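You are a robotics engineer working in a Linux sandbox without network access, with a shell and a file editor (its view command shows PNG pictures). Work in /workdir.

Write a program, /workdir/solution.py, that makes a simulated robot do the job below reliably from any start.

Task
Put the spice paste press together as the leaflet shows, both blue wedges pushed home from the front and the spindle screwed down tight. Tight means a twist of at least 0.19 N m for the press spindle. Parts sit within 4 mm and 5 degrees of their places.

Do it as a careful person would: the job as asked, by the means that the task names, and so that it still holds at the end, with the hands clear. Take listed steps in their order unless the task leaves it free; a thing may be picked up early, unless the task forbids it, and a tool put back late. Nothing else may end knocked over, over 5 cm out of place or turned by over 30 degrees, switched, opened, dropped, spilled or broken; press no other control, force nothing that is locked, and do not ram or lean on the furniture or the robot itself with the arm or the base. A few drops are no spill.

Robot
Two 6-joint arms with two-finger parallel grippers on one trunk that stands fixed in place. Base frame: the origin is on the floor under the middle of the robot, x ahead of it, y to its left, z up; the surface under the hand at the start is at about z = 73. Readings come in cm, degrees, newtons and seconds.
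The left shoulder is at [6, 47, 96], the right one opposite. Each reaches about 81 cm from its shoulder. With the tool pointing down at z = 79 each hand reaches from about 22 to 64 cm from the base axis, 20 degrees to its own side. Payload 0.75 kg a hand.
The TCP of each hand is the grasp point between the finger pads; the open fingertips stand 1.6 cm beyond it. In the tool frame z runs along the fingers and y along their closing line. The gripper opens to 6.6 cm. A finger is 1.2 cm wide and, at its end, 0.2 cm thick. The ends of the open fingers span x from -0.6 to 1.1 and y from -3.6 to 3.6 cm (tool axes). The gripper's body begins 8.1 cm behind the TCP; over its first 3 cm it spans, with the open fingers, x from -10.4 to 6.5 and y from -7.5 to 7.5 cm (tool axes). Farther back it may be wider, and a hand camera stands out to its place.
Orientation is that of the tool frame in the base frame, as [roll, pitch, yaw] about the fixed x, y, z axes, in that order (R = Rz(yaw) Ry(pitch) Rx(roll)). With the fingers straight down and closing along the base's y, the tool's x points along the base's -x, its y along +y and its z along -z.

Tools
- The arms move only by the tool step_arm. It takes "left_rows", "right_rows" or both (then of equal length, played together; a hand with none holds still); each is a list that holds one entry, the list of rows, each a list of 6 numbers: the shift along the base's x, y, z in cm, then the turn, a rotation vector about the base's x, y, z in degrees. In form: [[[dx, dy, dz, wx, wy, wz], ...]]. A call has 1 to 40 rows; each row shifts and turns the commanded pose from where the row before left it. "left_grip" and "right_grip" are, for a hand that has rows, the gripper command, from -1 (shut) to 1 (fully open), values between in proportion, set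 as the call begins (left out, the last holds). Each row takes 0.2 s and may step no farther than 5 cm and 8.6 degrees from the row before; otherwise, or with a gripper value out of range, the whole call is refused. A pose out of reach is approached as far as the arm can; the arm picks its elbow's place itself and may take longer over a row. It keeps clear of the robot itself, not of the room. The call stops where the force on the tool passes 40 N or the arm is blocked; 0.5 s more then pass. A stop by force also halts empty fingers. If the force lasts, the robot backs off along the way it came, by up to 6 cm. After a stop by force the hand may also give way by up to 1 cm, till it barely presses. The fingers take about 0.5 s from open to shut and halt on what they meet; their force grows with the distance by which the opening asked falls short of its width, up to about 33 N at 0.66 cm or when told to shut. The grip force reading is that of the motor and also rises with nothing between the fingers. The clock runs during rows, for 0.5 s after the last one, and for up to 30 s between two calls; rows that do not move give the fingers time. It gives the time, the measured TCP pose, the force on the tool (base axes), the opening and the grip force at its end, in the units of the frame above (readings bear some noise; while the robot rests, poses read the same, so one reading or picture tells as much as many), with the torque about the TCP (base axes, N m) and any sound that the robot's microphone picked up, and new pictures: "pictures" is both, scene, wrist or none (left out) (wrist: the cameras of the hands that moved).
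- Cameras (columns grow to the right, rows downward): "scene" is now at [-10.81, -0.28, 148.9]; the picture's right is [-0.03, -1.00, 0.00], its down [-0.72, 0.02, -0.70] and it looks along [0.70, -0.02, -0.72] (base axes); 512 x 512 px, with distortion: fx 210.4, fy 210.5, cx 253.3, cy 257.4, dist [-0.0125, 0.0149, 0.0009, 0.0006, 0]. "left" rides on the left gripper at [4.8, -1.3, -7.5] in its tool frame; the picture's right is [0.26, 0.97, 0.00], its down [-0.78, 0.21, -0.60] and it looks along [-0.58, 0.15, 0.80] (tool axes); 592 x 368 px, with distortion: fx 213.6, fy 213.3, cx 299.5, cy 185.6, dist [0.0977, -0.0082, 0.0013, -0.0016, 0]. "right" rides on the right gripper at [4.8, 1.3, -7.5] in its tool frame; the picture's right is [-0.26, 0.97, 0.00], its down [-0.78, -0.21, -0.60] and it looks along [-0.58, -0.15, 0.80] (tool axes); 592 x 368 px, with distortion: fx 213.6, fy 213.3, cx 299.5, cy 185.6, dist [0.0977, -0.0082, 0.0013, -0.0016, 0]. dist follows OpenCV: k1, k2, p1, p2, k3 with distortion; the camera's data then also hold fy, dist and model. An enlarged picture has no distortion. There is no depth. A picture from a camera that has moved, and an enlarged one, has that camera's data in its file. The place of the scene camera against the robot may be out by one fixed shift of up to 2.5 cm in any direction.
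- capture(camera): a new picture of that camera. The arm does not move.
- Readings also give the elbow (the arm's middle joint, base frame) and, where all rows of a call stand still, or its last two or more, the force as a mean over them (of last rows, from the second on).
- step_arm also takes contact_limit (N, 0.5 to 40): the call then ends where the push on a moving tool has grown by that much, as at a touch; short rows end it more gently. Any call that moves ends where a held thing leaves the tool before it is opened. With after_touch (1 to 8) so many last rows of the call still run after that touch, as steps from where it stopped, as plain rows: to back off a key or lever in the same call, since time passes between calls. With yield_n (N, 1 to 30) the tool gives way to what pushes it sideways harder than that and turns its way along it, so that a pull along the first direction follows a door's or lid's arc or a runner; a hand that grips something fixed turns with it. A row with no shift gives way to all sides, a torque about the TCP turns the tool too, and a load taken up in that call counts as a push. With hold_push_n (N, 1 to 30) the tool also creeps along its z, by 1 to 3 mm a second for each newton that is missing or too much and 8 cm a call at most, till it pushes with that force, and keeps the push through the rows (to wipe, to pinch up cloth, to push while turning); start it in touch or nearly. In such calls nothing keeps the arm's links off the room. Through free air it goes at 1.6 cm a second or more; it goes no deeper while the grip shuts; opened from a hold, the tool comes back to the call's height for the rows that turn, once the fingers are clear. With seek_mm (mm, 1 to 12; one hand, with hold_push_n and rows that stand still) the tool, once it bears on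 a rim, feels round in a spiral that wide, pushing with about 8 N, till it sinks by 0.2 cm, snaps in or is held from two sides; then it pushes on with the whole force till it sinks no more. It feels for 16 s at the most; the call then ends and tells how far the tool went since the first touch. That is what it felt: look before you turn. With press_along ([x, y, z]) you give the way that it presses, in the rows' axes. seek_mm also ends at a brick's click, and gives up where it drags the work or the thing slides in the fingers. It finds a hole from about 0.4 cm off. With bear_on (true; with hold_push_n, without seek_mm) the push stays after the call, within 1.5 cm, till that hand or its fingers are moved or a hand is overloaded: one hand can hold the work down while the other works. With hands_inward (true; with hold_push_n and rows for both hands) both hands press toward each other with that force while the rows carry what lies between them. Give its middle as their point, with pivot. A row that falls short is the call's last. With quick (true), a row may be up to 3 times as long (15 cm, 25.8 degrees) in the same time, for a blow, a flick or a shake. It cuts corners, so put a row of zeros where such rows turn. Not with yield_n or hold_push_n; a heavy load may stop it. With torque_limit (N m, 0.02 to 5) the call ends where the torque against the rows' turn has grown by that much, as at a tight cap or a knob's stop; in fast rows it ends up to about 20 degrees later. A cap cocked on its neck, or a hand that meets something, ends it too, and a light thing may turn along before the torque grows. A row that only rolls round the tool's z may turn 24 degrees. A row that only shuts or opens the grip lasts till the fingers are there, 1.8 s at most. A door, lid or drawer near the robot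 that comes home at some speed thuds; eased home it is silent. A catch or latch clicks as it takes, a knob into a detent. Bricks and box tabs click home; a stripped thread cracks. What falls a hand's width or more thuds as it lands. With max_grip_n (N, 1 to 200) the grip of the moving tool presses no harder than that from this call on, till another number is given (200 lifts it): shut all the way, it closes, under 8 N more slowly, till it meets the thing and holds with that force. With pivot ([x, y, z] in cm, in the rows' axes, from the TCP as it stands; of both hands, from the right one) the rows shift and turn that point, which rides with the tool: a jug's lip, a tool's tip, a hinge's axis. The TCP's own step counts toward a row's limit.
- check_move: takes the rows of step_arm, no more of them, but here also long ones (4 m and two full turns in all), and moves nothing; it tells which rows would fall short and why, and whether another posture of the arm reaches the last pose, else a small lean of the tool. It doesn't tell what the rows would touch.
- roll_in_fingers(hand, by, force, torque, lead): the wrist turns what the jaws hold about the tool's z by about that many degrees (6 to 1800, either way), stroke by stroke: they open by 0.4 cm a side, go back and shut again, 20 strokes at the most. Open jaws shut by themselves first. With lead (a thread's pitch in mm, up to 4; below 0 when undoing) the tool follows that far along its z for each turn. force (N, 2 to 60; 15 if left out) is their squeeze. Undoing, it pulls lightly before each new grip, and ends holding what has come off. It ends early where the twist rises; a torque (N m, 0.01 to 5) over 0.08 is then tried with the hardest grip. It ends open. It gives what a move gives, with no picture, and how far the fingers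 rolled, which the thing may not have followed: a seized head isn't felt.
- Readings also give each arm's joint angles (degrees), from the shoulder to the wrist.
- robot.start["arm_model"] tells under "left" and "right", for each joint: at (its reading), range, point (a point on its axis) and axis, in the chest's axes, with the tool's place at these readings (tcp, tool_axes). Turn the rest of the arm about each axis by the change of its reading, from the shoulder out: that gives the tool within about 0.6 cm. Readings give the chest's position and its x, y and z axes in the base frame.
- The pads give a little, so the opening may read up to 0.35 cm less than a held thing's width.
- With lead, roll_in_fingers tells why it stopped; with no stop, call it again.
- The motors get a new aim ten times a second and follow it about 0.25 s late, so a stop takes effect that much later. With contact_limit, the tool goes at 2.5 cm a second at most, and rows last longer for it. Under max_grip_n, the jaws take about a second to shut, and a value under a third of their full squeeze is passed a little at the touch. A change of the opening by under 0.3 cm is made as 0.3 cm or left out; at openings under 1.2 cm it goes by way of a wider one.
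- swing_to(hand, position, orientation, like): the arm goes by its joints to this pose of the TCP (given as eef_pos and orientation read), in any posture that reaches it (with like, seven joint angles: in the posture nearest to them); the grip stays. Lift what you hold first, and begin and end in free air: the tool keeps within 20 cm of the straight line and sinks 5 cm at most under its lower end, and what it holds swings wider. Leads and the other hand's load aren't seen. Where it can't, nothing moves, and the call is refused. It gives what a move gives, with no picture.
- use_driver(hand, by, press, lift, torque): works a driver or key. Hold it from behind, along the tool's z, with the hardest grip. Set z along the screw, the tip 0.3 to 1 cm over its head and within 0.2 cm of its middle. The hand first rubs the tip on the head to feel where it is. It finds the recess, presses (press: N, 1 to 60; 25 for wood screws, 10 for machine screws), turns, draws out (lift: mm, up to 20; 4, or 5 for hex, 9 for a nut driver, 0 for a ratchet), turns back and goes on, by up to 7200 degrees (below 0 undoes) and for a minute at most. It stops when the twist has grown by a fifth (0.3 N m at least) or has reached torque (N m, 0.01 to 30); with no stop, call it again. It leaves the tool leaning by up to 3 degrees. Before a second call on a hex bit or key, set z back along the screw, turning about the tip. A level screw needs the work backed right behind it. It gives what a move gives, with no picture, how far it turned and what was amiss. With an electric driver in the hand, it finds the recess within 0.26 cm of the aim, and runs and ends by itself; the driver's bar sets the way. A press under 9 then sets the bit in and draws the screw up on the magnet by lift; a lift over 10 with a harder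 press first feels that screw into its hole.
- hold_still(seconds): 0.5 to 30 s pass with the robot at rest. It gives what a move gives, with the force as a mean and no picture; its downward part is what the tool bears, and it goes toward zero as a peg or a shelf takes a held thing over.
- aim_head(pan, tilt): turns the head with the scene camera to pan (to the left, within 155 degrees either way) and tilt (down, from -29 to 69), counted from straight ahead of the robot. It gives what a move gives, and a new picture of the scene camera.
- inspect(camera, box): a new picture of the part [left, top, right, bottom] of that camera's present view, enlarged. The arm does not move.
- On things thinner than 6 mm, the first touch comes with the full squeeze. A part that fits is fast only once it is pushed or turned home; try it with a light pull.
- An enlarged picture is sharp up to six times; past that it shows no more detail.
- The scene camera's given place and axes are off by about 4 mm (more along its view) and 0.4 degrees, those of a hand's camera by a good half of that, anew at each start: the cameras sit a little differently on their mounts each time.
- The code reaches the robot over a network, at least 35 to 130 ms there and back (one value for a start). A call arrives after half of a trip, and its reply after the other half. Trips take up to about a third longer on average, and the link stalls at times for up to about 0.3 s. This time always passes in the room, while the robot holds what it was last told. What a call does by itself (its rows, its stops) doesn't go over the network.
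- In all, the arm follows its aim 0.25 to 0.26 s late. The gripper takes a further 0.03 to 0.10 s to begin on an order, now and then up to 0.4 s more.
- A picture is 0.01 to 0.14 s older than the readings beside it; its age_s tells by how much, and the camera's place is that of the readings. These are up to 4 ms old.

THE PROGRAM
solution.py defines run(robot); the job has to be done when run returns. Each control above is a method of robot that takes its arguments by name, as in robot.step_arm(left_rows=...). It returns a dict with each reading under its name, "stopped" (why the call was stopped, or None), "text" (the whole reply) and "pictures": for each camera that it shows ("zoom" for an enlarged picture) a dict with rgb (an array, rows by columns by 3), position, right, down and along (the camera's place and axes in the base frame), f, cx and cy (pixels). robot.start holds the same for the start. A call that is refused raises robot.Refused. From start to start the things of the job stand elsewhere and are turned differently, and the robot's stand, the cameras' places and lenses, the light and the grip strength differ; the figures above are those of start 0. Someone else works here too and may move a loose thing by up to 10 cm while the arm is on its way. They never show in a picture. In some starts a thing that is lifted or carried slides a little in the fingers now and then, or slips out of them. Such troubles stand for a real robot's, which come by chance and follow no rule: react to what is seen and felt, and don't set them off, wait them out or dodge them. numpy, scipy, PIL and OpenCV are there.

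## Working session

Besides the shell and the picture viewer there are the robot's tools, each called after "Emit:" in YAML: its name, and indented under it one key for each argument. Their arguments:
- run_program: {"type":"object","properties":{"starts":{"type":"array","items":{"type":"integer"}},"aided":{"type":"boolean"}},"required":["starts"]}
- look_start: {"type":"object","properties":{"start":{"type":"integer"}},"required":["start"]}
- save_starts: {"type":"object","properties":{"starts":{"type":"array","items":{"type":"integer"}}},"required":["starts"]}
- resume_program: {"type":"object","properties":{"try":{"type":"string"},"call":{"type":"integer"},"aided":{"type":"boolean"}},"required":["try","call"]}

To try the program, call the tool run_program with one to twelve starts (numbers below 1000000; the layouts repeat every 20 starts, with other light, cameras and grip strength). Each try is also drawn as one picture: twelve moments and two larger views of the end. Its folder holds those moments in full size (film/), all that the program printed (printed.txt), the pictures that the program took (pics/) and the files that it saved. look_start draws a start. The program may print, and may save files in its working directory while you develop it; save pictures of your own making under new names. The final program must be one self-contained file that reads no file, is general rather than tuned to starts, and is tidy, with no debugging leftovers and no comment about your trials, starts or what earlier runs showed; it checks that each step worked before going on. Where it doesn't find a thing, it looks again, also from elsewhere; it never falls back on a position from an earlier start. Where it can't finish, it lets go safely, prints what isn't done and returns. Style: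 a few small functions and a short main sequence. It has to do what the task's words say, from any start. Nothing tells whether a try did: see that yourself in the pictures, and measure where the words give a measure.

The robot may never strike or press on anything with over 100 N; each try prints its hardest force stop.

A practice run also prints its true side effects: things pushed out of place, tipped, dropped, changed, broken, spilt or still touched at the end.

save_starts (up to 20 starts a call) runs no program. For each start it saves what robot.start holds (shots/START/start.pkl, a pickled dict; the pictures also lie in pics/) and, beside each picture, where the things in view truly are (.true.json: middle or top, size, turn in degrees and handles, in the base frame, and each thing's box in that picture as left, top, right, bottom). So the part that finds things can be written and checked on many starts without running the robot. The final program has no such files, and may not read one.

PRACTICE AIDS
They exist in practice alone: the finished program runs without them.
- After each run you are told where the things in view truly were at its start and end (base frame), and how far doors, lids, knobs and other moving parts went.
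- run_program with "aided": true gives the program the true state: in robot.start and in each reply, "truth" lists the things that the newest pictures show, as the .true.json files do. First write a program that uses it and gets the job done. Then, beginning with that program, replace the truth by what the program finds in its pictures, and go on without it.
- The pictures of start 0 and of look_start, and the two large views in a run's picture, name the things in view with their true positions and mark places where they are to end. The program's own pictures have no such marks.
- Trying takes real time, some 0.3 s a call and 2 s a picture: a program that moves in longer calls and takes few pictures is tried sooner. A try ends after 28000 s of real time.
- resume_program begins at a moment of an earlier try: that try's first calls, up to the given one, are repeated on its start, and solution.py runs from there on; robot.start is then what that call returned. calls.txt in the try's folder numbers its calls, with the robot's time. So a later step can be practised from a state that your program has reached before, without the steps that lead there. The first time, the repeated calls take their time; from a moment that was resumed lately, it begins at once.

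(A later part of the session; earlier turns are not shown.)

```bash
cd /workdir; cat src/a_geom.py src/b_models.py
```

```text
import itertools

import cv2
import numpy as np
from scipy.linalg import block_diag
from scipy.spatial import ConvexHull
from scipy.spatial.transform import Rotation


class Failed(Exception):
    """A step could not be done."""


# ---------------------------------------------------------------- poses (4 x 4, cm and degrees)

def pose(shift=(0, 0, 0), turn=(0, 0, 0)):
    T = np.eye(4)
    T[:3, :3] = cv2.Rodrigues(np.radians(np.array(turn, float)))[0]
    T[:3, 3] = shift
    return T


def at(x=0.0, y=0.0, z=0.0):
    return pose((x, y, z))


def rot(x=0.0, y=0.0, z=0.0):
    return pose(turn=(x, y, z))


def inv(T):
    return np.linalg.inv(T)


def apply(T, points):
    return np.asarray(points, float) @ T[:3, :3].T + T[:3, 3]


def twist(T):
    """The shift and the rotation vector of a pose."""
    return np.r_[T[:3, 3], Rotation.from_matrix(T[:3, :3]).as_rotvec(degrees=True)]


def step_between(A, B):
    """The shift and the turn, in the base's axes, that lead from pose A to pose B."""
    return np.r_[B[:3, 3] - A[:3, 3], twist(B @ inv(A))[3:]]


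def stepped(T, step):
    """Pose T shifted, and turned about its own origin, in the base's axes."""
    moved = pose(turn=step[3:]) @ T
    moved[:3, 3] = T[:3, 3] + step[:3]
    return moved


def distance(A, B):
    """How far two poses differ, in cm; ten degrees count as one cm."""
    return norm(norm(step_between(A, B).reshape(2, 3)) * (1, 0.1))


def yaw_of(T):
    return np.degrees(np.arctan2(T[1, 0] - T[0, 1], T[0, 0] + T[1, 1]))


def tilt_of(T):
    return np.degrees(np.arccos(np.clip(T[2, 2], -1, 1)))


def norm(v):
    return np.linalg.norm(v, axis=-1)


def unit(v):
    return v / (norm(v)[..., None] + 1e-12)


# ---------------------------------------------------------------- shapes

class Solid:
    """A convex piece of a part. Its edges are rounded by the given radius."""

    def __init__(self, corners, colour=None, radius=0.0):
        self.corners, self.colour, self.radius = np.array(corners, float), colour, radius
        hull = ConvexHull(self.corners)
        self.planes = hull.equations[np.unique(hull.equations.round(4) + 0.0, axis=0, return_index=True)[1]]
        self.edges = []
        for face, neighbours in enumerate(hull.neighbors):
            for k, other in enumerate(neighbours):
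                n1, n2 = hull.equations[face, :3], hull.equations[other, :3]
                if face < other and n1 @ n2 < 0.9999:
                    self.edges.append((*np.delete(hull.simplices[face], k), n1, n2))


def span(a):
    return (-a, a) if np.isscalar(a) else a


def corners(x, y, z):
    """Corners of a box; each side is a range, or a half width about zero."""
    return list(itertools.product(span(x), span(y), span(z)))


def box(x, y, z, colour=None, radius=0.0):
    return Solid(corners(x, y, z), colour, radius)


def loft(sections, colour=None):
    """The hull of level rectangles, each given by its two sides and its height."""
    return Solid([c for x, y, z in sections for c in corners(x, y, [z])], colour)


def drum(r, z, colour=None, radius=0.0, x=0.0, y=0.0, sides=20):
    a = np.arange(sides) * 2 * np.pi / sides
    return Solid([(x + r * np.cos(t), y + r * np.sin(t), h) for t in a for h in z], colour, radius)


def mirrored(solids, axis):
    flip = np.where(np.arange(3) == "xyz".index(axis), -1, 1)
    return solids + [Solid(s.corners * flip, s.colour, s.radius) for s in solids]


class Shape:
    """A union of solids, with points sampled along the edges that show on it."""

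    def __init__(self, solids, pitch=0.25):
        self.solids = solids
        self.planes = np.vstack([s.planes for s in solids])
        self.first = np.cumsum([0] + [len(s.planes) for s in solids[:-1]])
        self.corners = np.vstack([s.corners for s in solids])
        self.middle = (self.corners.min(0) + self.corners.max(0)) / 2
        self.size = norm(self.corners - self.middle).max()
        rows = []
        for k, s in enumerate(solids):
            for i, j, n1, n2 in s.edges:
                a, b = s.corners[i], s.corners[j]
                count = max(1, int(norm(b - a) / pitch))
                for t in (np.arange(count) + 0.5) / count:
                    rows.append([*(a + t * (b - a)), *unit(b - a), *n1, *n2, k, i, j, t])
        rows = np.array(rows).reshape(-1, 16)
        beside = unit(np.cross(rows[:, 3:6], rows[:, 6:9]))
        around = [rows[:, :3] + 0.02 * (np.cos(a) * rows[:, 6:9] + np.sin(a) * beside)
                  for a in np.arange(0.1, 2 * np.pi, np.pi / 16)]
        filled = sum(self.contains(p) for p in around) / 32
        bend = np.arccos(np.clip((rows[:, 6:9] * rows[:, 9:12]).sum(1), -1, 1)) / (2 * np.pi)
        convex, hollow = abs(filled - 0.5 + bend) < 0.04, (filled > 0.6) & (filled < 0.9)
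        rows, self.hollow = rows[convex | hollow], hollow[convex | hollow]
        self.points, self.along, self.n1, self.n2 = np.split(rows[:, :12], 4, axis=1)
        self.radius = np.array([solids[int(k)].radius for k in rows[:, 12]])
        self.colour = np.array([solids[int(k)].colour for k in rows[:, 12]])
        self.source = rows[:, 12:]
        samples = np.vstack([[s.corners.mean(0) for s in solids], self.corners, self.points])
        self.probes = samples[np.unique(samples // 0.6, axis=0, return_index=True)[1]]

    def distance(self, points):
        """How far points lie outside the shape, at least; below zero inside."""
        heights = points @ self.planes[:, :3].T + self.planes[:, 3]
        return np.maximum.reduceat(heights, self.first, axis=1).min(1)

    def contains(self, points):
        return self.distance(points) < 0

    def hides(self, eye, points, margin=0.0):
        """Which points the shape, grown by the margin, hides from the eye."""
        rays = points - eye
        near = norm(np.cross(unit(rays), self.middle - eye)) < self.size + 2 * margin
        slope = rays[near] @ self.planes[:, :3].T
        with np.errstate(divide="ignore", invalid="ignore"):
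            t = (margin - self.planes[:, :3] @ eye - self.planes[:, 3]) / slope
        enter = np.maximum.reduceat(np.where(slope < 0, t, 0), self.first, axis=1)
        leave = np.minimum.reduceat(np.where(slope >= 0, t, 1), self.first, axis=1)
        near[near] = (np.maximum(enter, 0) < np.minimum(leave, 1)).any(1)
        return near


class Body:
    """A thing, hand or camera, with its pose relative to what carries it."""

    def __init__(self, name, shape=None, local=np.eye(4), parent=None, margin=-0.02):
        self.name, self.shape, self.local, self.parent, self.margin = name, shape, local, parent, margin

    @property
    def world(self):
        return self.parent.world @ self.local if self.parent else self.local

    def put(self, world, parent=None):
        self.parent = parent
        self.local = inv(parent.world) @ world if parent else world

    def rides_on(self, other):
        return self is other or (self.parent is not None and self.parent.rides_on(other))


def clearance(shapes, bodies):
    """The least gap, up to 3 cm, between shapes at their poses and the bodies."""
    gap = 3.0
    for (shape, T), body in itertools.product(shapes, bodies):
        across = inv(body.world) @ T
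        if body.shape.distance(apply(across, [shape.middle]))[0] < shape.size + gap:
            gap = min(gap, body.shape.distance(apply(across, shape.probes)).min(),
                      shape.distance(apply(inv(across), body.shape.probes)).min())
    return gap


# ---------------------------------------------------------------- the press and the hands
# Each part is drawn as it sits in the press: x to the back, y to the left, origin under its middle.

def base_shape():
    def cleat(x, y):
        return loft([(x, y, 3.4), (x, y, 3.95), (np.add(x, (0.2, -0.2)), np.add(y, (0.2, -0.2)), 4.43)], "brass")

    post = [box(1.3, (8.9, 11.1), (3.1, 11.2), "mahogany", 0.1),
            box(0.8, (9.1, 10.9), (11.2, 13.12), "mahogany"),
            box(0.8, (9.1, 9.55), (13.12, 14.02), "mahogany"),
            box(0.8, (10.45, 10.9), (13.12, 14.02), "mahogany"),
            loft([(0.8, (9.1, 10.9), 14.02), (0.8, (9.1, 10.9), 14.7), (0.53, (9.33, 10.67), 15.4)], "mahogany")]
    cleats = mirrored([cleat((5.3, 6.08), (4.53, 6.5)), cleat((2.73, 4.7), (7.6, 8.38))], "x")
    return Shape([box(7, 12, (0, 3.1), "mahogany", 0.3), box(6.6, 8.7, (3.1, 3.4), "black")]
                 + mirrored(post + cleats, "y"))


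def frame_shape():
    sections = ((0.26, 0), (0.26, 3.13), (0.35, 3.4))
    cheeks = [loft([((4.4, 4.8), (slot, 7.1), z) for slot, z in sections], "pine"),
              loft([((slot, 4.4), (6.7, 7.1), z) for slot, z in sections], "pine")]
    return Shape(mirrored([box((4.8, 5.2), 7.5, (0, 3.4), "pine")], "x")
                 + mirrored([box(4.8, (7.1, 7.5), (0, 3.4), "pine")] + mirrored(cheeks, "x"), "y"))


def long_shape():
    return Shape(mirrored([box(0.2, (0.26, 7.05), (0, 3.4), "steel")], "y") + [box(0.2, 0.26, (0, 1.7), "steel")])


def short_shape():
    return Shape(mirrored([box((0.26, 4.75), 0.2, (0, 3.4), "steel")], "x") + [box(0.26, 0.2, (1.7, 3.4), "steel")])


def block_shape(colour):
    return Shape([box(2.0, 3.15, (0, 2.18), colour), box(0.6, 1.6, (2.18, 4.58), colour, 0.12)])


def plate_shape():
    prongs = mirrored(mirrored([box((1.43, 2.4), (8.75, 10.8), (0, 0.7), "steel")], "x"), "y")
    return Shape([box(3.3, 8.75, (0, 0.7), "steel"), drum(1.3, (0.7, 2.28), "brass")] + prongs)


def beam_shape():
    end = [box(2, (10.98, 12.2), (0, 1.98), "mahogany")] + mirrored([box((0.89, 2), (9.01, 10.98), (0, 1.98), "mahogany")], "x")
    return Shape([box(2, 9.01, (0, 1.98), "mahogany"), drum(1.3, (1.98, 2.3), "brass")] + mirrored(end, "y"))


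def wedge_shape():
    shaft = [c for x, y in ((-0.9, 0.35), (2.15, 0.35), (2.9, 0.18)) for c in corners([x], y, (0, 0.7))]
    return Shape([box((-2.9, -0.9), 0.7, (0, 1.9), "blue", 0.1), Solid(shaft, "blue")])


def spindle_shape():
    lobes = [drum(0.78, (4.6, 6.2), "black", 0.15, 1.63 * np.sin(a), 1.63 * np.cos(a), 12)
             for a in np.arange(6) * np.pi / 3]
    return Shape([drum(2.08, (4.6, 6.2), "black", 0.15, sides=24), drum(0.55, (0, 3), "steel"),
                  drum(1.1, (3, 3.4), "steel"), drum(0.55, (3.4, 4.6), "steel")] + lobes)


def finger_shape(side):
    """A finger: its end, drawn closely, and the rest."""
    end = (corners((-0.19, 0.84), (0, side * 0.08), [1.8]) + corners((-1.25, 1.86), [side * 0.28], [-1.5])
           + corners((-0.85, 1.47), [side * 1.55], [-1.5]))
    rest = (((-1.25, 1.86), 1.55, -1.5), ((-1.9, 2.8), 2.3, -3.8), ((-2.1, 3.1), 2.5, -4.8), ((-1.6, 2.6), 2.5, -7))
    return Shape([Solid(end), loft([(x, (side * 0.28, side * thick), z) for x, thick, z in rest])])


def hand_shape(camera_y):
    """The gripper without its fingers: rail, motor, wrist, camera and the housing opposite the camera."""
    return Shape([box((-2, 2.4), 7.3, (-9.6, -7)), box((-3.8, 2), 2.4, (-14, -8.8)), box(3.2, 3.2, (-23, -14)),
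                  box((4.1, 6.4), (camera_y - 1.1, camera_y + 1.1), (-9.3, -7.1)),
                  box((-11.5, -3.8), 2.4, (-14, -9.6))], pitch=0.6)


class Thing(Body):
    """Something on the table. Its turns about z are those that leave it looking the same; its rests
    are the ways it can lie; a grip is a point for the pads, the axis they close along, and the width."""

    def __init__(self, name, shape, turns=(0, 180), rests=(np.eye(4),), grips=()):
        super().__init__(name, shape, margin=-0.02)
        self.turns, self.rests, self.grips = turns, rests, grips


class Part(Thing):
    """A part that goes to its seat on its host. It comes from the way out; at the entry, that far
    out, it first meets its guides."""

    def __init__(self, name, shape, host, seat, entry, way_out=(0, 0, 1), **more):
        super().__init__(name, shape, **more)
        self.host, self.seat, self.entry, self.way_out = host, at(*seat), entry, np.array(way_out)

    def goal(self, gap=0.0, turn=0.0):
        """The pose so far before the seat."""
        return self.host.world @ self.seat @ at(*gap * self.way_out) @ rot(z=turn)


X, Y, Z = np.eye(3)


def press_parts():
    """The base, and the parts in the leaflet's order."""
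    base = Thing("base", base_shape(), grips=[((0, y, z), axis, width) for y in (-10, 10) for z in (5.3, 6, 6.7)
                                              for axis, width in ((Y, 2.2), (X, 2.6))])
    frame = Part("mould frame", frame_shape(), base, (0, 0, 3.4), 1.05,
                 grips=[((x, y, 3.2), X, 0.8) for x in (-4.8, 4.8) for y in (-2.5, 2.5)]
                 + [((x, y, 3.2), Y, 0.8) for x in (-2.2, 2.2) for y in (-7.1, 7.1)])
    long = Part("long divider", long_shape(), frame, (0, 0, 0), 3.4, grips=[((0, y, 3.8), X, 0.4) for y in (-2.4, 2.4)])
    short = Part("short divider", short_shape(), frame, (0, 0, 0), 3.4, grips=[((x, 0, 3.8), Y, 0.4) for x in (-2.1, 2.1)])
    blocks = [Part(colour + " block", block_shape(colour), frame, (x, y, 0), 3.4, grips=[((0, 0, 4.6), X, 1.2)])
              for colour, y in (("red", 3.45), ("black", -3.45)) for x in (2.3, -2.3)]
    plate = Part("pressure plate", plate_shape(), base, (0, 0, 8.0), 3.2, grips=[((0, 0, 2.85), axis, 2.6) for axis in (X, Y)])
    beam = Part("beam", beam_shape(), base, (0, 0, 11.2), 4.2, grips=[((0, 0, 2.3), X, 4.0)])
    wedges = [Part("wedge", wedge_shape(), base, (0.1, y, 13.2), 3.8, -X, turns=(0,), grips=[((-2, 0, 2.2), Y, 1.4)])
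              for y in (-10, 10)]
    spindle = Part("spindle", spindle_shape(), beam, (0, 0, -0.9), 3.2, turns=range(0, 360, 60), rests=[at(z=1)],
                   grips=[((0, 0, 6.4), axis, width) for axis, width in ((X, 4.2), (Y, 4.8))])
    return base, [frame, long, short, *blocks, plate, beam, *wedges, spindle]


def fixtures(parts, boards):
    """The rails that the dividers stand in and the spindle's holder, where those parts were found."""
    def rails(x, y, axis):
        return Shape(mirrored([box(x, y, (0, 1.15), "oak", 0.1)], axis))

    shapes = {"long divider": rails((0.22, 1.02), 5, "x"), "short divider": rails(3.5, (0.22, 1.02), "y"),
              "spindle": Shape(mirrored([box((0.6, 1.78), 1.78, (-1, 2.98), "oak")], "x")
                               + mirrored([box(0.6, (0.6, 1.78), (-1, 2.98), "oak")], "y"))}
    bodies = []
    for part in (p for p in parts if p.name in shapes):
        board = min(boards, key=lambda b: norm(b.world[:2, 3] - part.world[:2, 3]))
        yaw = yaw_of(board.world) + 90 * round((yaw_of(part.world) - yaw_of(board.world)) / 90)
        bodies.append(Body("fixture", shapes[part.name]))
        bodies[-1].put(at(*part.world[:3, 3]) @ rot(z=yaw), board)
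    return bodies
```

```bash
cd /workdir; cat src/c_see.py src/d_arm.py
```

```text
# ---------------------------------------------------------------- pictures and edge fitting

# Logarithms of red to green, blue to green and brightness, each against the table top's.
COLOURS = {"oak": (0.37, -0.2, -0.1), "pine": (0.3, -0.19, 0.1), "steel": (0.24, -0.01, -0.25),
           "mahogany": (0.48, -0.12, -0.73), "black": (0.2, 0.05, -1.1), "red": (0.89, -0.17, -0.77),
           "blue": (-0.14, 0.51, -0.28)}


def camera_pose(data):
    T = at(*data["position"])
    T[:3, :3] = Rotation.from_matrix(np.c_[data["right"], data["down"], data["along"]]).as_matrix()
    return T


def stitched(tiles):
    """One picture out of several enlargements from the same camera pose."""
    f = min(t["f"] for t in tiles)
    centres = np.array([(t["cx"], t["cy"]) for t in tiles]) * [[f / t["f"]] for t in tiles]
    sizes = np.array([t["rgb"].shape[1::-1] for t in tiles]) * [[f / t["f"]] for t in tiles]
    centre = centres.max(0)
    size = (centre - centres + sizes).max(0).astype(int)
    rgb = np.zeros((size[1], size[0], 3), np.uint8)
    for t, own in zip(tiles, centres):
        cv2.warpAffine(t["rgb"], np.c_[np.eye(2) * f / t["f"], centre - own], size.tolist(), rgb,
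                       borderMode=cv2.BORDER_TRANSPARENT)
    return {**tiles[0], "rgb": rgb, "f": f, "cx": centre[0], "cy": centre[1]}


def edge_strength(slope, brightness):
    return np.clip((slope / (brightness + 40) - 0.04) / 0.16, 0, 1)


def widened(image, reach):
    disc = cv2.getStructuringElement(cv2.MORPH_ELLIPSE, (2 * reach + 1,) * 2)
    return cv2.GaussianBlur(cv2.dilate(image, disc), (0, 0), 0.5 * reach)


class Picture:
    """A picture and the camera (a Body) that took it."""

    def __init__(self, data, camera):
        self.camera = camera
        self.rgb = cv2.GaussianBlur(data["rgb"].astype(np.float32), (0, 0), 0.7)
        self.focus = np.array([data["f"], data.get("fy", data["f"])])
        self.centre = np.array([data["cx"], data["cy"]])
        self.dist = data.get("dist", np.zeros(5))
        self.extent = np.array(self.rgb.shape[1::-1])

    def pixels(self, points):
        """Pixels of points that are given in the camera's frame."""
        xy = points[..., :2] / np.maximum(points[..., 2:], 0.5)
        if np.any(self.dist):
            k1, k2, p1, p2, _ = self.dist
            x, y, r2 = xy[..., 0], xy[..., 1], np.minimum((xy ** 2).sum(-1), 4)
            radial = 1 + k1 * r2 + k2 * r2 ** 2
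            xy = np.stack([x * radial + 2 * p1 * x * y + p2 * (r2 + 2 * x * x),
                           y * radial + 2 * p2 * x * y + p1 * (r2 + 2 * y * y)], -1)
        return xy * self.focus + self.centre

    def project(self, points):
        return self.pixels(apply(inv(self.camera.world), points))

    def shows(self, uv, border=3):
        return ((uv > border) & (uv < self.extent - 1 - border)).all(-1)

    def colours(self, uv):
        flat = uv.reshape(len(uv), -1, 2).astype(np.float32)
        found = cv2.remap(self.rgb, flat, None, cv2.INTER_LINEAR, borderMode=cv2.BORDER_REPLICATE)
        return found.reshape(*uv.shape[:-1], 3)

    def sample(self, image, uv, *layer):
        u, v = np.moveaxis(np.clip(uv + 0.5, 0, self.extent - 1).astype(np.int32), -1, 0)
        return image[(*layer, v, u)]

    def colour_map(self, name, table_colour):
        """How well each pixel fits the named colour, from 0 to 1."""
        r, g, b = np.moveaxis(np.log((self.rgb + 12) / (np.float32(table_colour) + 12)), 2, 0)
        gaps = (np.stack([r - g, b - g, (r + g + b) / 3], -1) - COLOURS[name]) / (0.09, 0.08, 0.45)
        fits = np.exp(-0.5 * (gaps ** 2).sum(-1)).astype(np.float32)
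        return cv2.GaussianBlur(cv2.morphologyEx(fits, cv2.MORPH_OPEN, np.ones((4, 4))), (0, 0), 2)

    def edge_maps(self, reach, known=()):
        """For each of six directions, how clear an edge across it lies within reach of each pixel.
        The known edges are left out."""
        gx, gy = (cv2.Sobel(self.rgb, -1, *order, scale=0.25) for order in ((1, 0), (0, 1)))
        slopes = np.float32([norm(np.cos(a) * gx + np.sin(a) * gy) for a in np.arange(6) * np.pi / 6])
        steepest = slopes.max(0) + 1e-6
        strength = edge_strength(steepest, self.rgb.mean(2))
        for uv in (uv for edges in known for uv in edges.uv):
            cv2.circle(strength, np.round(uv).astype(int).tolist(), 3, 0, -1)
        maps = np.array([widened(strength * (slope / steepest) ** 6, reach) for slope in slopes])
        return maps - 0.6 * maps.mean(0)

    def rate(self, maps, uv, normals, colour=None, outline=None):
        """How well each row of edge points lies on the edge maps, with the colour inside its outline
        and not outside. Rare directions count more."""
        direction = np.round(np.arctan2(normals[:, 1], normals[:, 0]) * 6 / np.pi).astype(int) % 6
        weight = np.bincount(direction)[direction] ** -0.5
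        score = self.sample(maps, uv, direction)
        if colour is not None:
            beside = np.float32(6 * normals)
            score = 0.6 * score + outline * (self.sample(colour, uv - beside) - 0.7 * self.sample(colour, uv + beside))
        return (score * self.shows(uv)) @ weight / weight.sum()


class Edges:
    """The edge points of a body that a picture should show, and the edges found beside them."""

    def __init__(self, picture, body, others=(), spacing=4.0, border=3):
        self.picture, self.body = picture, body
        shape, to_camera = body.shape, inv(picture.camera.world) @ body.world
        eye = inv(to_camera)[:3, 3]
        view = unit(eye - shape.points)
        facing = np.stack([(view * shape.n1).sum(1), (view * shape.n2).sum(1)])
        outline = (facing.prod(0) < 0) & ~shape.hollow
        sharp = ((shape.n1 * shape.n2).sum(1) < 0.85) & (shape.radius < 0.13)
        crease = sharp & np.where(shape.hollow, facing.max(0) > 0.1, facing.min(0) > 0.05)
        seen = apply(to_camera, shape.points)
        index = np.flatnonzero((outline | crease) & (seen[:, 2] > 3) & picture.shows(picture.pixels(seen), border))
        probes = apply(body.world, shape.points[index] + 0.05 * view[index])
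        for other in {body, *others} - {picture.camera.parent} if len(index) else ():
            back = inv(other.world)
            margin = -0.02 if other is body else other.margin
            shown = ~other.shape.hides(apply(back, picture.camera.world[:3, 3]), apply(back, probes), margin)
            index, probes = index[shown], probes[shown]
        inward = -(shape.n1 + shape.n2)[index]
        out = unit(np.cross(shape.along[index], view[index]))
        out *= np.where((out * inward).sum(1) > 0, -1, 1)[:, None]
        depth = inward / (1 + (shape.n1 * shape.n2).sum(1))[index, None]
        rounding = np.where(outline[index, None], depth + out, 0) * shape.radius[index, None]
        points = shape.points[index] + rounding
        uv, ahead, outside = (picture.pixels(apply(to_camera, points + d))
                              for d in (0, 0.01 * shape.along[index], 0.01 * out))
        normal = unit(ahead - uv) @ [[0, 1], [-1, 0]]
        normal *= np.sign((normal * (outside - uv)).sum(1))[:, None]
        keep = np.unique(np.c_[uv // spacing, shape.source[index, :3]], axis=0, return_index=True)[1]
        keep = keep[norm(ahead - uv)[keep] > 0.002 * picture.focus[0] / seen[index[keep], 2]]
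        self.index, self.points, self.uv, self.normal = index[keep], points[keep], uv[keep], normal[keep]
        self.bounds = outline[self.index] & (shape.colour[self.index] == shape.solids[0].colour)

    def search(self, width):
        """Finds the colour edges along each point's normal, with their strengths."""
        s = np.arange(-int(width) - 3, int(width) + 4.0)
        tangent = self.normal @ [[0, 1], [-1, 0]]
        line = self.uv[:, None] + s[:, None] * self.normal[:, None]
        profile = sum(self.picture.colours(line + k * tangent[:, None]) for k in (-2, -1, 0, 1, 2)) / 5
        slope = norm(profile[:, 2:] - profile[:, :-2])
        before, here, after = slope[:, :-2], slope[:, 1:-1], slope[:, 2:]
        peak = (here > before) & (here >= after) & self.picture.shows(line[:, 2:-2], 1)
        self.offsets = s[2:-2] + np.where(peak, 0.5 * (after - before) / (2 * here - before - after + 1e-6), 0)
        self.strength = peak * edge_strength(here, profile[:, 2:-2].mean(2))

    def misses(self, blur):
        """How far the found edges lie from the points now, in pixels, and how much each counts."""
        uv = self.picture.project(apply(self.body.world, self.points))
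        gap = self.offsets - ((uv - self.uv) * self.normal).sum(1)[:, None]
        weight = self.strength * np.exp(-0.5 * (gap / blur) ** 2)
        total = weight.sum(1) + 1e-9
        return (weight * gap).sum(1) / total, total / (total + 0.15)

    def slopes(self, frames):
        """How the points move along their normals for each cm and degree of each frame's own twist."""
        world = apply(self.body.world, self.points)
        uv = self.picture.project(world)
        grad = np.stack([((self.picture.project(world + 0.01 * axis) - uv) * self.normal).sum(1) / 0.01
                         for axis in np.eye(3)], 1)
        columns = np.zeros((len(world), len(frames), 6))
        for k, frame in enumerate(frames):
            sign = self.body.rides_on(frame) - self.picture.camera.rides_on(frame)
            if sign:
                own = sign * grad @ frame.world[:3, :3]
                columns[:, k] = np.c_[own, np.radians(np.cross(apply(inv(frame.world), world), own))]
        return columns.reshape(len(world), -1)


def spread(*sigmas):
    """The covariance of a twist whose six numbers vary independently."""
    return np.diag(np.maximum(sigmas, 1e-4) ** 2)


def fit(pictures, bodies, free, others=(), blurs=(4.0, 2.0, 1.2, 0.8), expected=None):
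    """Moves the free frames, each within its covariance about its expected pose, until the bodies'
    edges lie on those in the pictures. Gives the edges and the covariances that remain."""
    expected = {frame: frame.local for frame in free} | (expected or {})
    prior = block_diag(*(np.linalg.inv(cov) for cov in free.values()))
    for blur in blurs:
        found = [Edges(p, b, [*bodies, *others]) for p in pictures for b in bodies]
        found = [e for e in found if len(e.points)]
        for e in found:
            e.search(3 * blur)
            e.jacobian = e.slopes(free)
        for _ in range(5):
            A = prior
            b = -prior @ np.concatenate([twist(inv(expected[frame]) @ frame.local) for frame in free])
            for e in found:
                miss, weight = e.misses(blur)
                weighted = e.jacobian.T * weight / (1.5 * blur) ** 2
                A, b = A + weighted @ e.jacobian, b + weighted @ miss
            for frame, change in zip(free, np.linalg.solve(A, b).reshape(-1, 6)):
                frame.local = frame.local @ pose(change[:3], change[3:])
    cov = np.linalg.inv(A)
    return found, {frame: cov[6 * k:6 * k + 6, 6 * k:6 * k + 6] for k, frame in enumerate(free)}


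def agreement(found, bodies=None):
    """The share of the bodies' edge points that lie on an edge in the pictures; few points count less."""
    weights = [e.misses(0.8)[1] for e in found if bodies is None or e.body in bodies]
    return sum(w.sum() for w in weights) / (sum(map(len, weights)) + 6)


def likely_twists(picture, bodies, others, frame, cov, count):
    """Searches the frame's covariance for the twists that lay the bodies best on the picture's edges."""
    found = [Edges(picture, b, [*bodies, *others], spacing=7) for b in bodies]
    points = np.vstack([apply(inv(frame.world) @ e.body.world, e.points) for e in found])
    if len(points) < 10:
        return np.zeros((1, 6))
    few = slice(None, None, len(points) // 200 + 1)
    points, normals = points[few], np.vstack([e.normal for e in found])[few]
    sign = -1 if picture.camera.rides_on(frame) else 1
    random, twists = np.random.default_rng(0), np.zeros((1, 6))
    for scale, reach in ((1.3, 9), (0.3, 4)):
        twists = np.vstack([twists, np.resize(twists, (3000, 6)) + scale * random.multivariate_normal(np.zeros(6), cov, 3000)])
        moved = points + sign * (twists[:, None, :3] + np.cross(np.radians(twists[:, None, 3:]), points))
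        score = picture.rate(picture.edge_maps(reach), picture.project(apply(frame.world, moved)), normals)
        twists = twists[np.argsort(0.003 * (twists @ np.linalg.inv(cov) * twists).sum(1) - score)[:40]]
    return distinct(twists, lambda a, b: norm(a[:3] - b[:3]) + 0.2 * norm(a[3:] - b[3:]) > 0.8, count)


def best_fit(pictures, bodies, others, frame, cov, guesses=3):
    """Moves one frame, from wherever in its covariance it may be, to where the bodies fit best.
    Gives the agreement."""
    expected, results = frame.local, []
    for change in likely_twists(pictures[0], bodies, others, frame, cov, guesses) if guesses else [np.zeros(6)]:
        frame.local = expected @ pose(change[:3], change[3:])
        found, _ = fit(pictures, bodies, {frame: cov}, others, (3, 1.5, 0.9), {frame: expected})
        results.append((agreement(found), frame.local))
    quality, frame.local = max(results, key=lambda r: r[0])
    return quality


def likely_poses(picture, maps, colour, body, attitudes, places, count=10):
    """The poses, out of the attitudes at the places, that lay the body best on the edge maps."""
    rated, to_camera = [], inv(picture.camera.world)
    tiles = np.unique(places[:, :2] // 36, axis=0, return_inverse=True)[1].ravel()
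    for tile, attitude in itertools.product(set(tiles), attitudes):
        near = places[tiles == tile]
        e = Edges(picture, Body(body.name, body.shape, at(*near.mean(0)) @ attitude), border=-np.inf)
        if len(e.points) >= 10:
            few = slice(None, None, len(e.points) // 70 + 1)
            seen = np.float32(apply(to_camera @ attitude, e.points[few])) + np.float32(near @ to_camera[:3, :3].T)[:, None]
            score = picture.rate(maps, picture.pixels(seen), e.normal[few], colour, e.bounds[few])
            rated += [(score[i], at(*near[i]) @ attitude) for i in np.argsort(-score)[:10]]
    poses = [T for _, T in sorted(rated, key=lambda r: -r[0])]
    return distinct(poses, lambda A, B: norm(apply(A, body.shape.corners) - apply(B, body.shape.corners)).max() > 1.1, count)


def distinct(ranked, differ, count):
    chosen = []
    for item in ranked:
        if len(chosen) < count and all(differ(item, other) for other in chosen):
            chosen.append(item)
    return chosen


# ---------------------------------------------------------------- the arms

LINKS = ((0, 0, 0), (0, 0, 0), (5.955, 0, 30), (0, 0, 30), (0, 0, 0), (0, 0, 0))
AXES = np.array([Z, Y, Y, Z, Y, Z])
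TOOL = 19.97                                            # from the wrist's centre to the TCP
LIMITS = np.array([(-170, -100, 24, -165, 12, -170), (170, 68, 170, 165, 122, 170)])
FRICTION = np.array([0.2, 1.2, 0.45, 0.3, 0.3, 0.22])   # how far each joint trails its command, in degrees
OPEN = 6.6
# What may be wrong in an arm's readings: each joint's zero, its sag under load, the arm's place against
# the scene camera, the camera's place on the hand, and a rest that holds only nearby.
ERRORS = np.r_[[1.3] * 6, [1.2] * 6, [1.3] * 3, [0.1] * 3, 0.25, 0.25, 0.25, 0.6, 0.6, 0.6]


class Arm:
    """An arm's kinematics, its command, and what its camera has taught about its readings."""

    def __init__(self, side, start):
        self.side, self.held = side, None
        self.shoulder = np.add(start["chest position"], start["arm_model"][side]["point"][1])
        self.hand = Body(side + " hand", hand_shape(-1.3 if side == "left" else 1.3), margin=0.6)
        self.fingers = [Body("finger", finger_shape(s), parent=self.hand, margin=0.08) for s in (1, -1)]
        self.grasp = Body("grasp", parent=self.hand)
        self.errors, self.cov = np.zeros(len(ERRORS)), np.diag(ERRORS ** 2)
        self.read(start)
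        self.camera = Body("camera", local=inv(self.reported) @ camera_pose(start["pictures"][side]), parent=self.hand)
        self.command, self.bias, self.learnt_at = self.joints, np.zeros(6), self.joints

    def read(self, reading):
        self.reported = at(*reading[self.side + "_eef_pos"])
        self.reported[:3, :3] = Rotation.from_euler("xyz", reading[self.side + "_orientation"], degrees=True).as_matrix()
        self.joints, self.width = self.inverse(self.reported), reading[self.side + "_width"]
        self.hand.local = self.reported @ self.correction(self.joints)
        for finger, sign in zip(self.fingers, (1, -1)):
            finger.local = at(y=sign * self.width / 2)

    def links(self, joints):
        """The frames of the six joints and of the tool."""
        frames = [at(*self.shoulder)]
        for link, axis, angle in zip(LINKS, AXES, joints):
            frames.append(frames[-1] @ pose(link, axis * angle))
        return np.array(frames[1:] + [frames[-1] @ at(z=TOOL)])

    def inverse(self, T):
        wrist = T[:3, 3] - TOOL * T[:3, 2] - self.shoulder
        upper, fore, crook = norm(LINKS[2]), LINKS[3][2], np.arctan2(LINKS[2][0], LINKS[2][2])
        elbow = np.arccos(np.clip((wrist @ wrist - upper ** 2 - fore ** 2) / (2 * upper * fore), -1, 1))
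        lean = np.arctan2(norm(wrist[:2]), wrist[2]) - np.arctan2(fore * np.sin(elbow), upper + fore * np.cos(elbow))
        arm = np.degrees([np.arctan2(wrist[1], wrist[0]), lean - crook, elbow + crook])
        R = (rot(z=arm[0]) @ rot(y=arm[1] + arm[2])).T @ T
        return np.r_[arm, np.degrees(np.arctan2([R[1, 2], norm(R[:2, 2]), R[2, 1]], [R[0, 2], R[2, 2], -R[2, 0]]))]

    def effects(self, joints):
        """How each of the errors moves the tool, in the tool's own axes."""
        frames = self.links(joints)
        tcp, R = frames[6, :3, 3], frames[6, :3, :3]
        axes = np.einsum("nij,nj->ni", frames[:6, :3, :3], AXES)
        turns = np.c_[np.radians(np.cross(axes, tcp - frames[:6, :3, 3])) @ R, axes @ R].T
        levers = -np.cross(axes, tcp - 10 * R[:, 2] - frames[:6, :3, 3])[:, 2] / (40, 40, 30, 10, 10, 10)
        return np.c_[turns, turns * levers, np.r_[R.T, np.zeros((3, 3))], np.eye(6, 3), np.eye(6)]

    def correction(self, joints):
        error = self.effects(joints) @ self.errors
        return pose(error[:3], error[3:])

    def pose_at(self, joints):
        return self.links(joints)[6] @ self.correction(joints)

    def joints_for(self, T):
        """The joints' readings that truly put the tool at T."""
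        joints = self.inverse(T)
        for _ in range(2):
            joints = self.inverse(T @ inv(self.correction(joints)))
        return joints

    def slack(self, T):
        """How many degrees the joints stay within their limits with the tool at T."""
        for solve in (self.inverse, self.joints_for):
            joints = solve(T)
            slack = min((joints - LIMITS[0]).min(), (LIMITS[1] - joints).min())
            if slack < -12:
                break
        return slack

    def doubt(self):
        """The covariance of the hand's pose, grown with the way it has come since the last look."""
        kept = np.exp(-0.02 - norm(self.joints - self.learnt_at) / 60)
        scale = np.r_[np.ones(len(ERRORS) - 6), np.full(6, kept)]
        self.errors, self.learnt_at = self.errors * scale, self.joints
        self.cov = self.cov * np.outer(scale, scale) + np.diag((1 - scale ** 2) * ERRORS ** 2)
        self.hand.local = self.reported @ self.correction(self.joints)
        H = self.effects(self.joints)
        return H @ self.cov @ H.T

    def learn(self, cov):
        """Takes over the hand's pose as a picture has shown it, with its covariance."""
        H = self.effects(self.joints)
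        before = H @ self.cov @ H.T
        gain = self.cov @ H.T @ np.linalg.inv(before)
        self.errors = self.errors + gain @ (twist(inv(self.reported) @ self.hand.local) - H @ self.errors)
        self.cov = self.cov - gain @ (before - cov) @ gain.T

    def path_to(self, T, straight, count):
        """Joint angles from here to T, along a straight line or as the joints go."""
        if not straight:
            return np.linspace(self.joints, self.joints_for(T), count + 1)
        way = step_between(self.hand.world, T)
        return np.array([self.joints] + [self.joints_for(stepped(self.hand.world, way * (k + 1) / count)) for k in range(count)])

    def poses_to(self, T, straight, count):
        return [self.pose_at(joints) for joints in self.path_to(T, straight, count)]

    def rows(self, path):
        """The rows that lead the joints along the path; the first take up their friction."""
        way = path[-1] - self.joints
        path = path + self.bias + FRICTION * np.sign(way) * (abs(way) > 0.2 * FRICTION)
        lead_in = np.linspace(self.command, path[0], int(abs(self.command - path[0]).sum() / 4) + 1, endpoint=False)
        poses = [self.links(joints)[6] for joints in (*lead_in, *path)]
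        self.command = path[-1]
        return [step_between(A, B).tolist() for A, B in zip(poses, poses[1:])]

    def shapes(self, T, width):
        """The gripper's shapes and their poses with the tool at T."""
        return [(self.hand.shape, T)] + [(f.shape, T @ at(y=s * width / 2)) for f, s in zip(self.fingers, (1, -1))]
```

```bash
cd /workdir; cat src/e_cell.py src/f_plan.py
```

```text
# ---------------------------------------------------------------- the robot and what it knows of the table

TABLE = 73.0
BOARD = 0.8
FIELD = (27, 80), (-52, 52)                             # the part of the table that is searched
AT_REST = spread(0.1, 0.1, 0, 0, 0, 0.6)                # how far things may be off since the last look
NUDGED = spread(0.4, 0.4, 0, 0, 0, 3)
MOUNTED = spread(0.06, 0.06, 0.03, 0.15, 0.15, 0.5)
GRIPPED = spread(0.1, 0.05, 0.1, 0.5, 0.8, 0.5)
SLIPPED = spread(0.4, 0.15, 0.4, 1.5, 5, 2)
GOOD = 0.47                                             # the agreement of a right fit is above this


class Lost(Failed):
    """Things are not as they were taken to be."""


class Cell:
    def __init__(self, robot):
        self.robot = robot
        self.arms = [Arm(side, robot.start) for side in ("left", "right")]
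        self.base, self.parts = press_parts()
        self.boards = [Thing("board", Shape([box(12.5, 15, (0, BOARD), "oak")])) for _ in range(2)]
        self.fixtures, self.things = [], []             # things are those whose places are known
        self.limits = [Body("table", Shape([box(150, 150, (0, TABLE))], pitch=50))]
        self.head = self.wide = self.table_colour = None

    def everything(self):
        return [self.base, *self.boards, *self.parts, *self.fixtures]

    def read(self, reading):
        for arm in self.arms:
            arm.read(reading)
        return reading

    # -------- moving

    def move(self, goals, straight=True, pace=2.5, touching=False, **options):
        """Moves hands to their goals together, at so many cm a row."""
        longest = max(norm(np.reshape(step_between(A, B), (2, 3))) @ (1, 0.55)
                      for arm, T in goals.items() for A, B in itertools.pairwise(arm.poses_to(T, straight, 10)))
        paths = {arm: arm.path_to(T, straight, int(10 * longest / pace) + 1) for arm, T in goals.items()}
        rows = {arm.side + "_rows": arm.rows(path) for arm, path in paths.items()}
        count = max(map(len, rows.values()))
        rows = {key: [[0] * 6] * (count - len(own)) + own + [[0] * 6] for key, own in rows.items()}
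        for first in range(0, count, 40):
            reading = self.read(self.robot.step_arm(**{k: [r[first:first + 40]] for k, r in rows.items()}, **options))
            if reading["stopped"]:
                break
        for arm, path in paths.items():
            if reading["stopped"] or "out of reach" in reading["text"]:
                arm.command = arm.joints + arm.bias
            elif not touching:
                arm.bias = np.clip(arm.bias + 0.7 * np.clip(path[-1] - arm.joints, -1.5, 1.5), -4, 4)
        if reading["stopped"]:
            raise Lost(reading["stopped"])

    def reach(self, goals, within=0.15, tries=4, **options):
        """Moves hands through free air until the readings put them within so many cm of their goals."""
        for _ in range(tries):
            self.move(goals, **options)
            if all(distance(arm.hand.world, T) < within for arm, T in goals.items()):
                break

    def grip(self, widths):
        self.read(self.robot.step_arm(**{arm.side + "_rows": [[[0] * 6]] for arm in widths},
                                      **{arm.side + "_grip": 2 * min(w, OPEN) / OPEN - 1 for arm, w in widths.items()}))

    def obstacles(self, arm):
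        return [body for body in self.limits + self.things + self.robot_bodies() if not body.rides_on(arm.hand)]

    # -------- looking

    def robot_bodies(self):
        return [body for arm in self.arms for body in (arm.hand, *arm.fingers)]

    def enlarged(self, points):
        """An enlarged picture from the scene camera that shows all the points."""
        uv = np.clip(self.wide.project(points), 0, self.wide.extent - 1)
        low, size = uv.min(0), np.ptp(uv, axis=0)
        counts = np.ceil(size / (0.46 * self.wide.focus)).astype(int)
        side = max((size / counts).max() + 3, self.wide.extent[0] / 7)
        tiles = []
        for cell in np.ndindex(*counts):
            corner = np.clip(low + (np.add(cell, 0.5)) * size / counts - side / 2, 0, self.wide.extent - side)
            box = np.r_[corner, corner + side].astype(int).tolist()
            tiles.append(self.robot.inspect(camera="scene", box=box)["pictures"]["zoom"])
        return Picture(stitched(tiles), self.head)

    def close_up(self, point):
        return self.enlarged(point + np.array(corners(8, 14, 6)))

    def overview(self, nearest):
        return self.enlarged([(x, y, z) for x in (nearest, 72) for y in FIELD[1] for z in (TABLE, TABLE + 8)])

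    def from_hand(self, arm):
        return Picture(self.robot.capture(camera=arm.side)["pictures"][arm.side], arm.camera)

    def calibrate(self, arm):
        """Finds how the camera sits on the hand by where it shows the open fingers' ends."""
        ends = [Body("end", Shape(finger.shape.solids[:1], 0.15), parent=finger) for finger in arm.fingers]
        found, _ = fit([self.from_hand(arm)], ends, {arm.camera: spread(0.2, 0.2, 0.3, 0.25, 0.25, 0.25)}, blurs=(8, 5, 3, 2, 1.2, 0.8))
        DEBUG and print("camera", arm.side, twist(arm.camera.local)[:3], round(agreement(found), 2))

    def freedom(self, thing):
        return MOUNTED if thing.parent else AT_REST

    def look(self, arm, around=None):
        """Corrects the hand's pose, its load's and those of the things in view by a picture from the hand,
        and one from the scene camera if a point to look around is given. Gives the edges."""
        pictures = [self.from_hand(arm)] + ([] if around is None else [self.close_up(around)])
        standing = [t for t in self.things if t is not arm.held]
        cov = arm.doubt()
        free = {arm.hand: cov} | {t: self.freedom(t) for t in standing if isinstance(t, Thing)}
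        if arm.held:
            free[arm.grasp], arm.grasp.local = GRIPPED, np.eye(4)
            if best_fit(pictures[:1], [arm.held], self.robot_bodies(), arm.grasp, GRIPPED, 0) < 0.5:
                best_fit(pictures[:1], [arm.held], self.robot_bodies(), arm.grasp, SLIPPED)
                arm.held.local, arm.grasp.local = arm.grasp.local @ arm.held.local, np.eye(4)
                DEBUG and print("  slipped")
        before = {frame: frame.local for frame in free}
        expected = before | {arm.grasp: np.eye(4)} | {t: t.seat for t in standing if t.parent is getattr(t, "host", t)}
        if norm(np.sqrt(np.diag(cov)) * (1, 1, 0.5, 0.2, 0.2, 0.1)) > 0.25:
            best_fit(pictures[:1], standing, self.robot_bodies() + self.things, arm.hand, cov)
        found, left = fit(pictures, self.things, free, self.robot_bodies(), (2.0, 1.2, 0.8), expected)
        DEBUG and self.log(arm, pictures, found, before, cov)
        if agreement([e for e in found if e.picture is pictures[0]], standing) < GOOD:
            for frame, local in before.items():
                frame.local = local
            return []
        arm.learn(left[arm.hand])
        return found

    def locate(self, thing, cov, picture=None):
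        """Corrects a thing's pose within the covariance by the scene camera. Gives the agreement."""
        picture = picture or self.close_up(apply(thing.world, thing.shape.middle))
        return best_fit([picture], [t for t in self.things if t.rides_on(thing)], self.robot_bodies() + self.things, thing, cov)

    def support(self, places):
        """The places, each at the height of the board or table under it."""
        places = np.c_[np.asarray(places)[:, :2], np.full(len(places), TABLE)]
        for board in (b for b in self.boards if b in self.things):
            places[board.shape.contains(apply(inv(board.world), places + (0, 0, BOARD / 2))), 2] += BOARD
        return places

    def find(self, thing, picture, depth=0.03):
        """Searches the scene picture for a thing that lies on the table or on a board."""
        others = self.things
        colour = picture.colour_map(thing.shape.solids[0].colour, self.table_colour)
        maps = picture.edge_maps(5, [Edges(picture, t, others, 2) for t in others])
        places = self.support(list(itertools.product(*(np.arange(*side, 0.8) for side in FIELD))))
        places = places[picture.sample(cv2.dilate(colour, np.ones((99, 99))), picture.project(places)) > 0.4]
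        yaws = np.arange(0, 360 / len(thing.turns), min(15, 70 / thing.shape.size))
        best = 0.0, None
        for T in likely_poses(picture, maps, colour, thing, [rot(z=a) @ rest for rest in thing.rests for a in yaws], places):
            foot = Body("foot", local=at(*T[:3, 3]))
            trial = Body(thing.name, thing.shape, inv(foot.local) @ T, foot)
            found, _ = fit([picture], [trial], {foot: spread(1, 1, depth, 0, 0, 8)}, others + self.robot_bodies(), (6, 3, 1.5, 0.8))
            if agreement(found) > 0.4:
                score = agreement(found) + picture.rate(maps, found[0].uv, found[0].normal, colour, found[0].bounds)
                foot.local[2, 3] = T[2, 3] if thing in self.parts else TABLE
                if score > best[0] and clearance([(thing.shape, trial.world)], others) > -0.35:
                    best = score, trial.world
        DEBUG and print(thing.name[:5], round(best[0], 2), end=" ")
        if best[0] < 0.92:
            raise Lost(f"the {thing.name} was not found")
        thing.put(min((best[1] @ rot(z=turn) for turn in thing.turns), key=lambda T: distance(T, thing.world)))
        self.things = others + [t for t in self.everything() if t.rides_on(thing)]

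    def survey(self):
        """Finds everything on the table, and with that the scene camera's height and tilt."""
        data = self.read(self.robot.aim_head(pan=0, tilt=50))["pictures"]["scene"]
        self.head = Body("head", local=camera_pose(data))
        self.wide = Picture(data, self.head)
        front = [(x, y, TABLE) for x in range(28, 42, 2) for y in range(-30, 31, 4)]
        self.table_colour = np.median(self.wide.colours(self.wide.project(front)), 0)
        picture, mount = self.overview(40), {self.head: self.head.local}
        for thing in (self.base, *self.boards):
            self.find(thing, picture, depth=1.5)
        free = {self.head: spread(1.5, 1.5, 1.5, 0.4, 0.4, 0.4)} | {t: spread(1, 1, 0, 0, 0, 2) for t in self.things}
        fit([picture], self.things, free, blurs=(12, 8, 4, 2, 1.2, 0.8))
        for part in sorted(self.parts, key=lambda p: (p.shape.solids[0].colour == "steel", -len(p.shape.points))):
            self.find(part, picture)
        self.fixtures = fixtures(self.parts, self.boards)
        self.things = self.everything()
        back = max(apply(b.world, b.shape.corners)[:, 0].max() for b in self.boards) + 3
        self.limits.append(Body("whatever stands behind the boards", Shape([box((back, 150), 150, (0, 200))], pitch=50)))
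        fit([picture], self.things, free | {p: AT_REST for p in self.parts}, blurs=(2, 1.2, 0.8), expected=mount)

    def review(self):
        """Checks all loose things against a new picture, and searches for those that are gone."""
        picture = self.overview(24)
        loose = [t for t in self.everything() if not t.parent]
        gone = [t for t in loose if t not in self.things or self.locate(t, NUDGED, picture) < 0.6]
        DEBUG and print("gone:", [t.name for t in gone])
        self.things = [t for t in self.things if not any(t.rides_on(g) for g in gone)]
        for thing in gone:
            self.find(thing, picture)


# ---------------------------------------------------------------- choosing grips and routes

PAD = 0.35                                              # the pads' middle along the tool's x
FAR, NEAR = 8.0, 3.0                                    # how far from a grip the hand stops to look
LIFT = 4.5


def tool_poses(grips):
    """Every way to take the grips: the tool's pose in the thing's frame, and the width between the pads."""
    for (point, axis, width), sign, lean in itertools.product(grips, (1, -1), np.arange(-180, 180, 7.5)):
        y, z = sign * axis, rot(*axis * lean)[:3, :3] @ -Z
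        G = at(*point)
        G[:3, :3] = np.c_[np.cross(y, z), y, z]
        yield G @ at(x=-PAD), width


def grip_cost(cell, arm, thing, G, width, stations, limit):
    """How awkward it is to hold the thing by G at all the stations; infinite where it is beyond the limit."""
    tools = [T @ G for T in stations] + [stations[0] @ G @ at(z=-FAR)]
    leans = [180 - tilt_of(T) for T in tools]
    cost = 0.02 * np.mean(leans) if max(leans) < 72 else np.inf
    slack = np.inf
    for T in tools:
        if cost + 0.1 * max(0, 14 - slack) >= limit or slack < 0:
            return np.inf
        slack = min(slack, arm.slack(T))
    cost += 0.1 * max(0, 14 - slack)
    riders = [t for t in cell.things if t.rides_on(thing)]
    if cost >= limit or slack < 0 or clearance(arm.shapes(thing.world @ G, width + 1.2), riders) < 0.05:
        return np.inf
    others = [body for body in cell.limits + cell.things if body not in riders]
    gap = min(clearance(arm.shapes(T, width + 1.2), others) for T in tools)
    return cost + 2 * max(0, 1.2 - gap) if gap > 0.15 else np.inf


def choose_grip(cell, thing, grips, arms, ways):
    """The easiest arm, grip and way, out of ways that each list the poses the thing has to be held in."""
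    best = np.inf, None
    options = sorted(tool_poses(grips), key=lambda g: -tilt_of(thing.world @ g[0]))
    for (G, width), arm, way in itertools.product(options, arms, ways):
        cost = grip_cost(cell, arm, thing, G, width, ways[way], best[0])
        if cost < best[0]:
            best = cost, (arm, G, width, way)
    if best[1] is None:
        raise Failed(f"no way was found to hold the {thing.name}")
    DEBUG and print("grip", thing.name, arm_text(*best[1]), "cost %.2f" % best[0])
    return best[1]


def raised(arm, T, rise):
    """The pose so much higher, and as much nearer to the shoulder as the arm's reach needs."""
    inward = unit((arm.shoulder - T[:3, 3]) * (1, 1, 0))
    poses = [at(*Z * rise + inward * pull) @ T for pull in range(0, rise + 1, 2)]
    return next((P for P in poses if arm.slack(P) > 3), poses[-1])


def room(cell, arm, T):
    """The gap between the hand, with its load, and everything else, if the tool were at T."""
    shapes = arm.shapes(T, arm.width)
    if arm.held:
        shapes.append((arm.held.shape, T @ inv(arm.hand.world) @ arm.held.world))
    return clearance(shapes, cell.obstacles(arm))


def route(cell, arm, goal):
    """The lowest way to the goal that keeps clear of everything, as poses to swing through."""
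    start = arm.hand.world
    ends = room(cell, arm, start), room(cell, arm, goal)

    def clear(A, B):
        path = np.linspace(arm.joints_for(A), arm.joints_for(B), int(distance(A, B) / 2.5) + 2)
        for T in map(arm.pose_at, path[1:]):
            needed = min(2.5, *(min(gap, 1.6) - 0.4 + 0.15 * norm(T[:2, 3] - end[:2, 3]) for gap, end in zip(ends, (start, goal))))
            if room(cell, arm, T) < needed:
                return False
        return True

    for up, down in sorted(itertools.product(range(0, 25, 4), repeat=2), key=lambda r: (max(r), sum(r))):
        poses = [start, raised(arm, start, up), raised(arm, goal, down), goal]
        if min(map(arm.slack, poses[1:3])) > -4 and all(clear(*poses[k:k + 2]) for k in (1, 0, 2)):
            return poses[1 + (up == 0):4 - (down == 0)]
    raise Failed(f"the {arm.side} hand found no clear way")


def travel(cell, arm, goal):
    for T in route(cell, arm, goal):
        cell.reach({arm: T}, within=1.0, tries=2, straight=False, pace=3.0 if arm.held else 4.5)


def park(cell, arm):
    goal = at(24, np.sign(arm.shoulder[1]) * 44, 104) @ rot(y=180)
    if distance(arm.hand.world, goal) > 5:
        travel(cell, arm, goal)
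```

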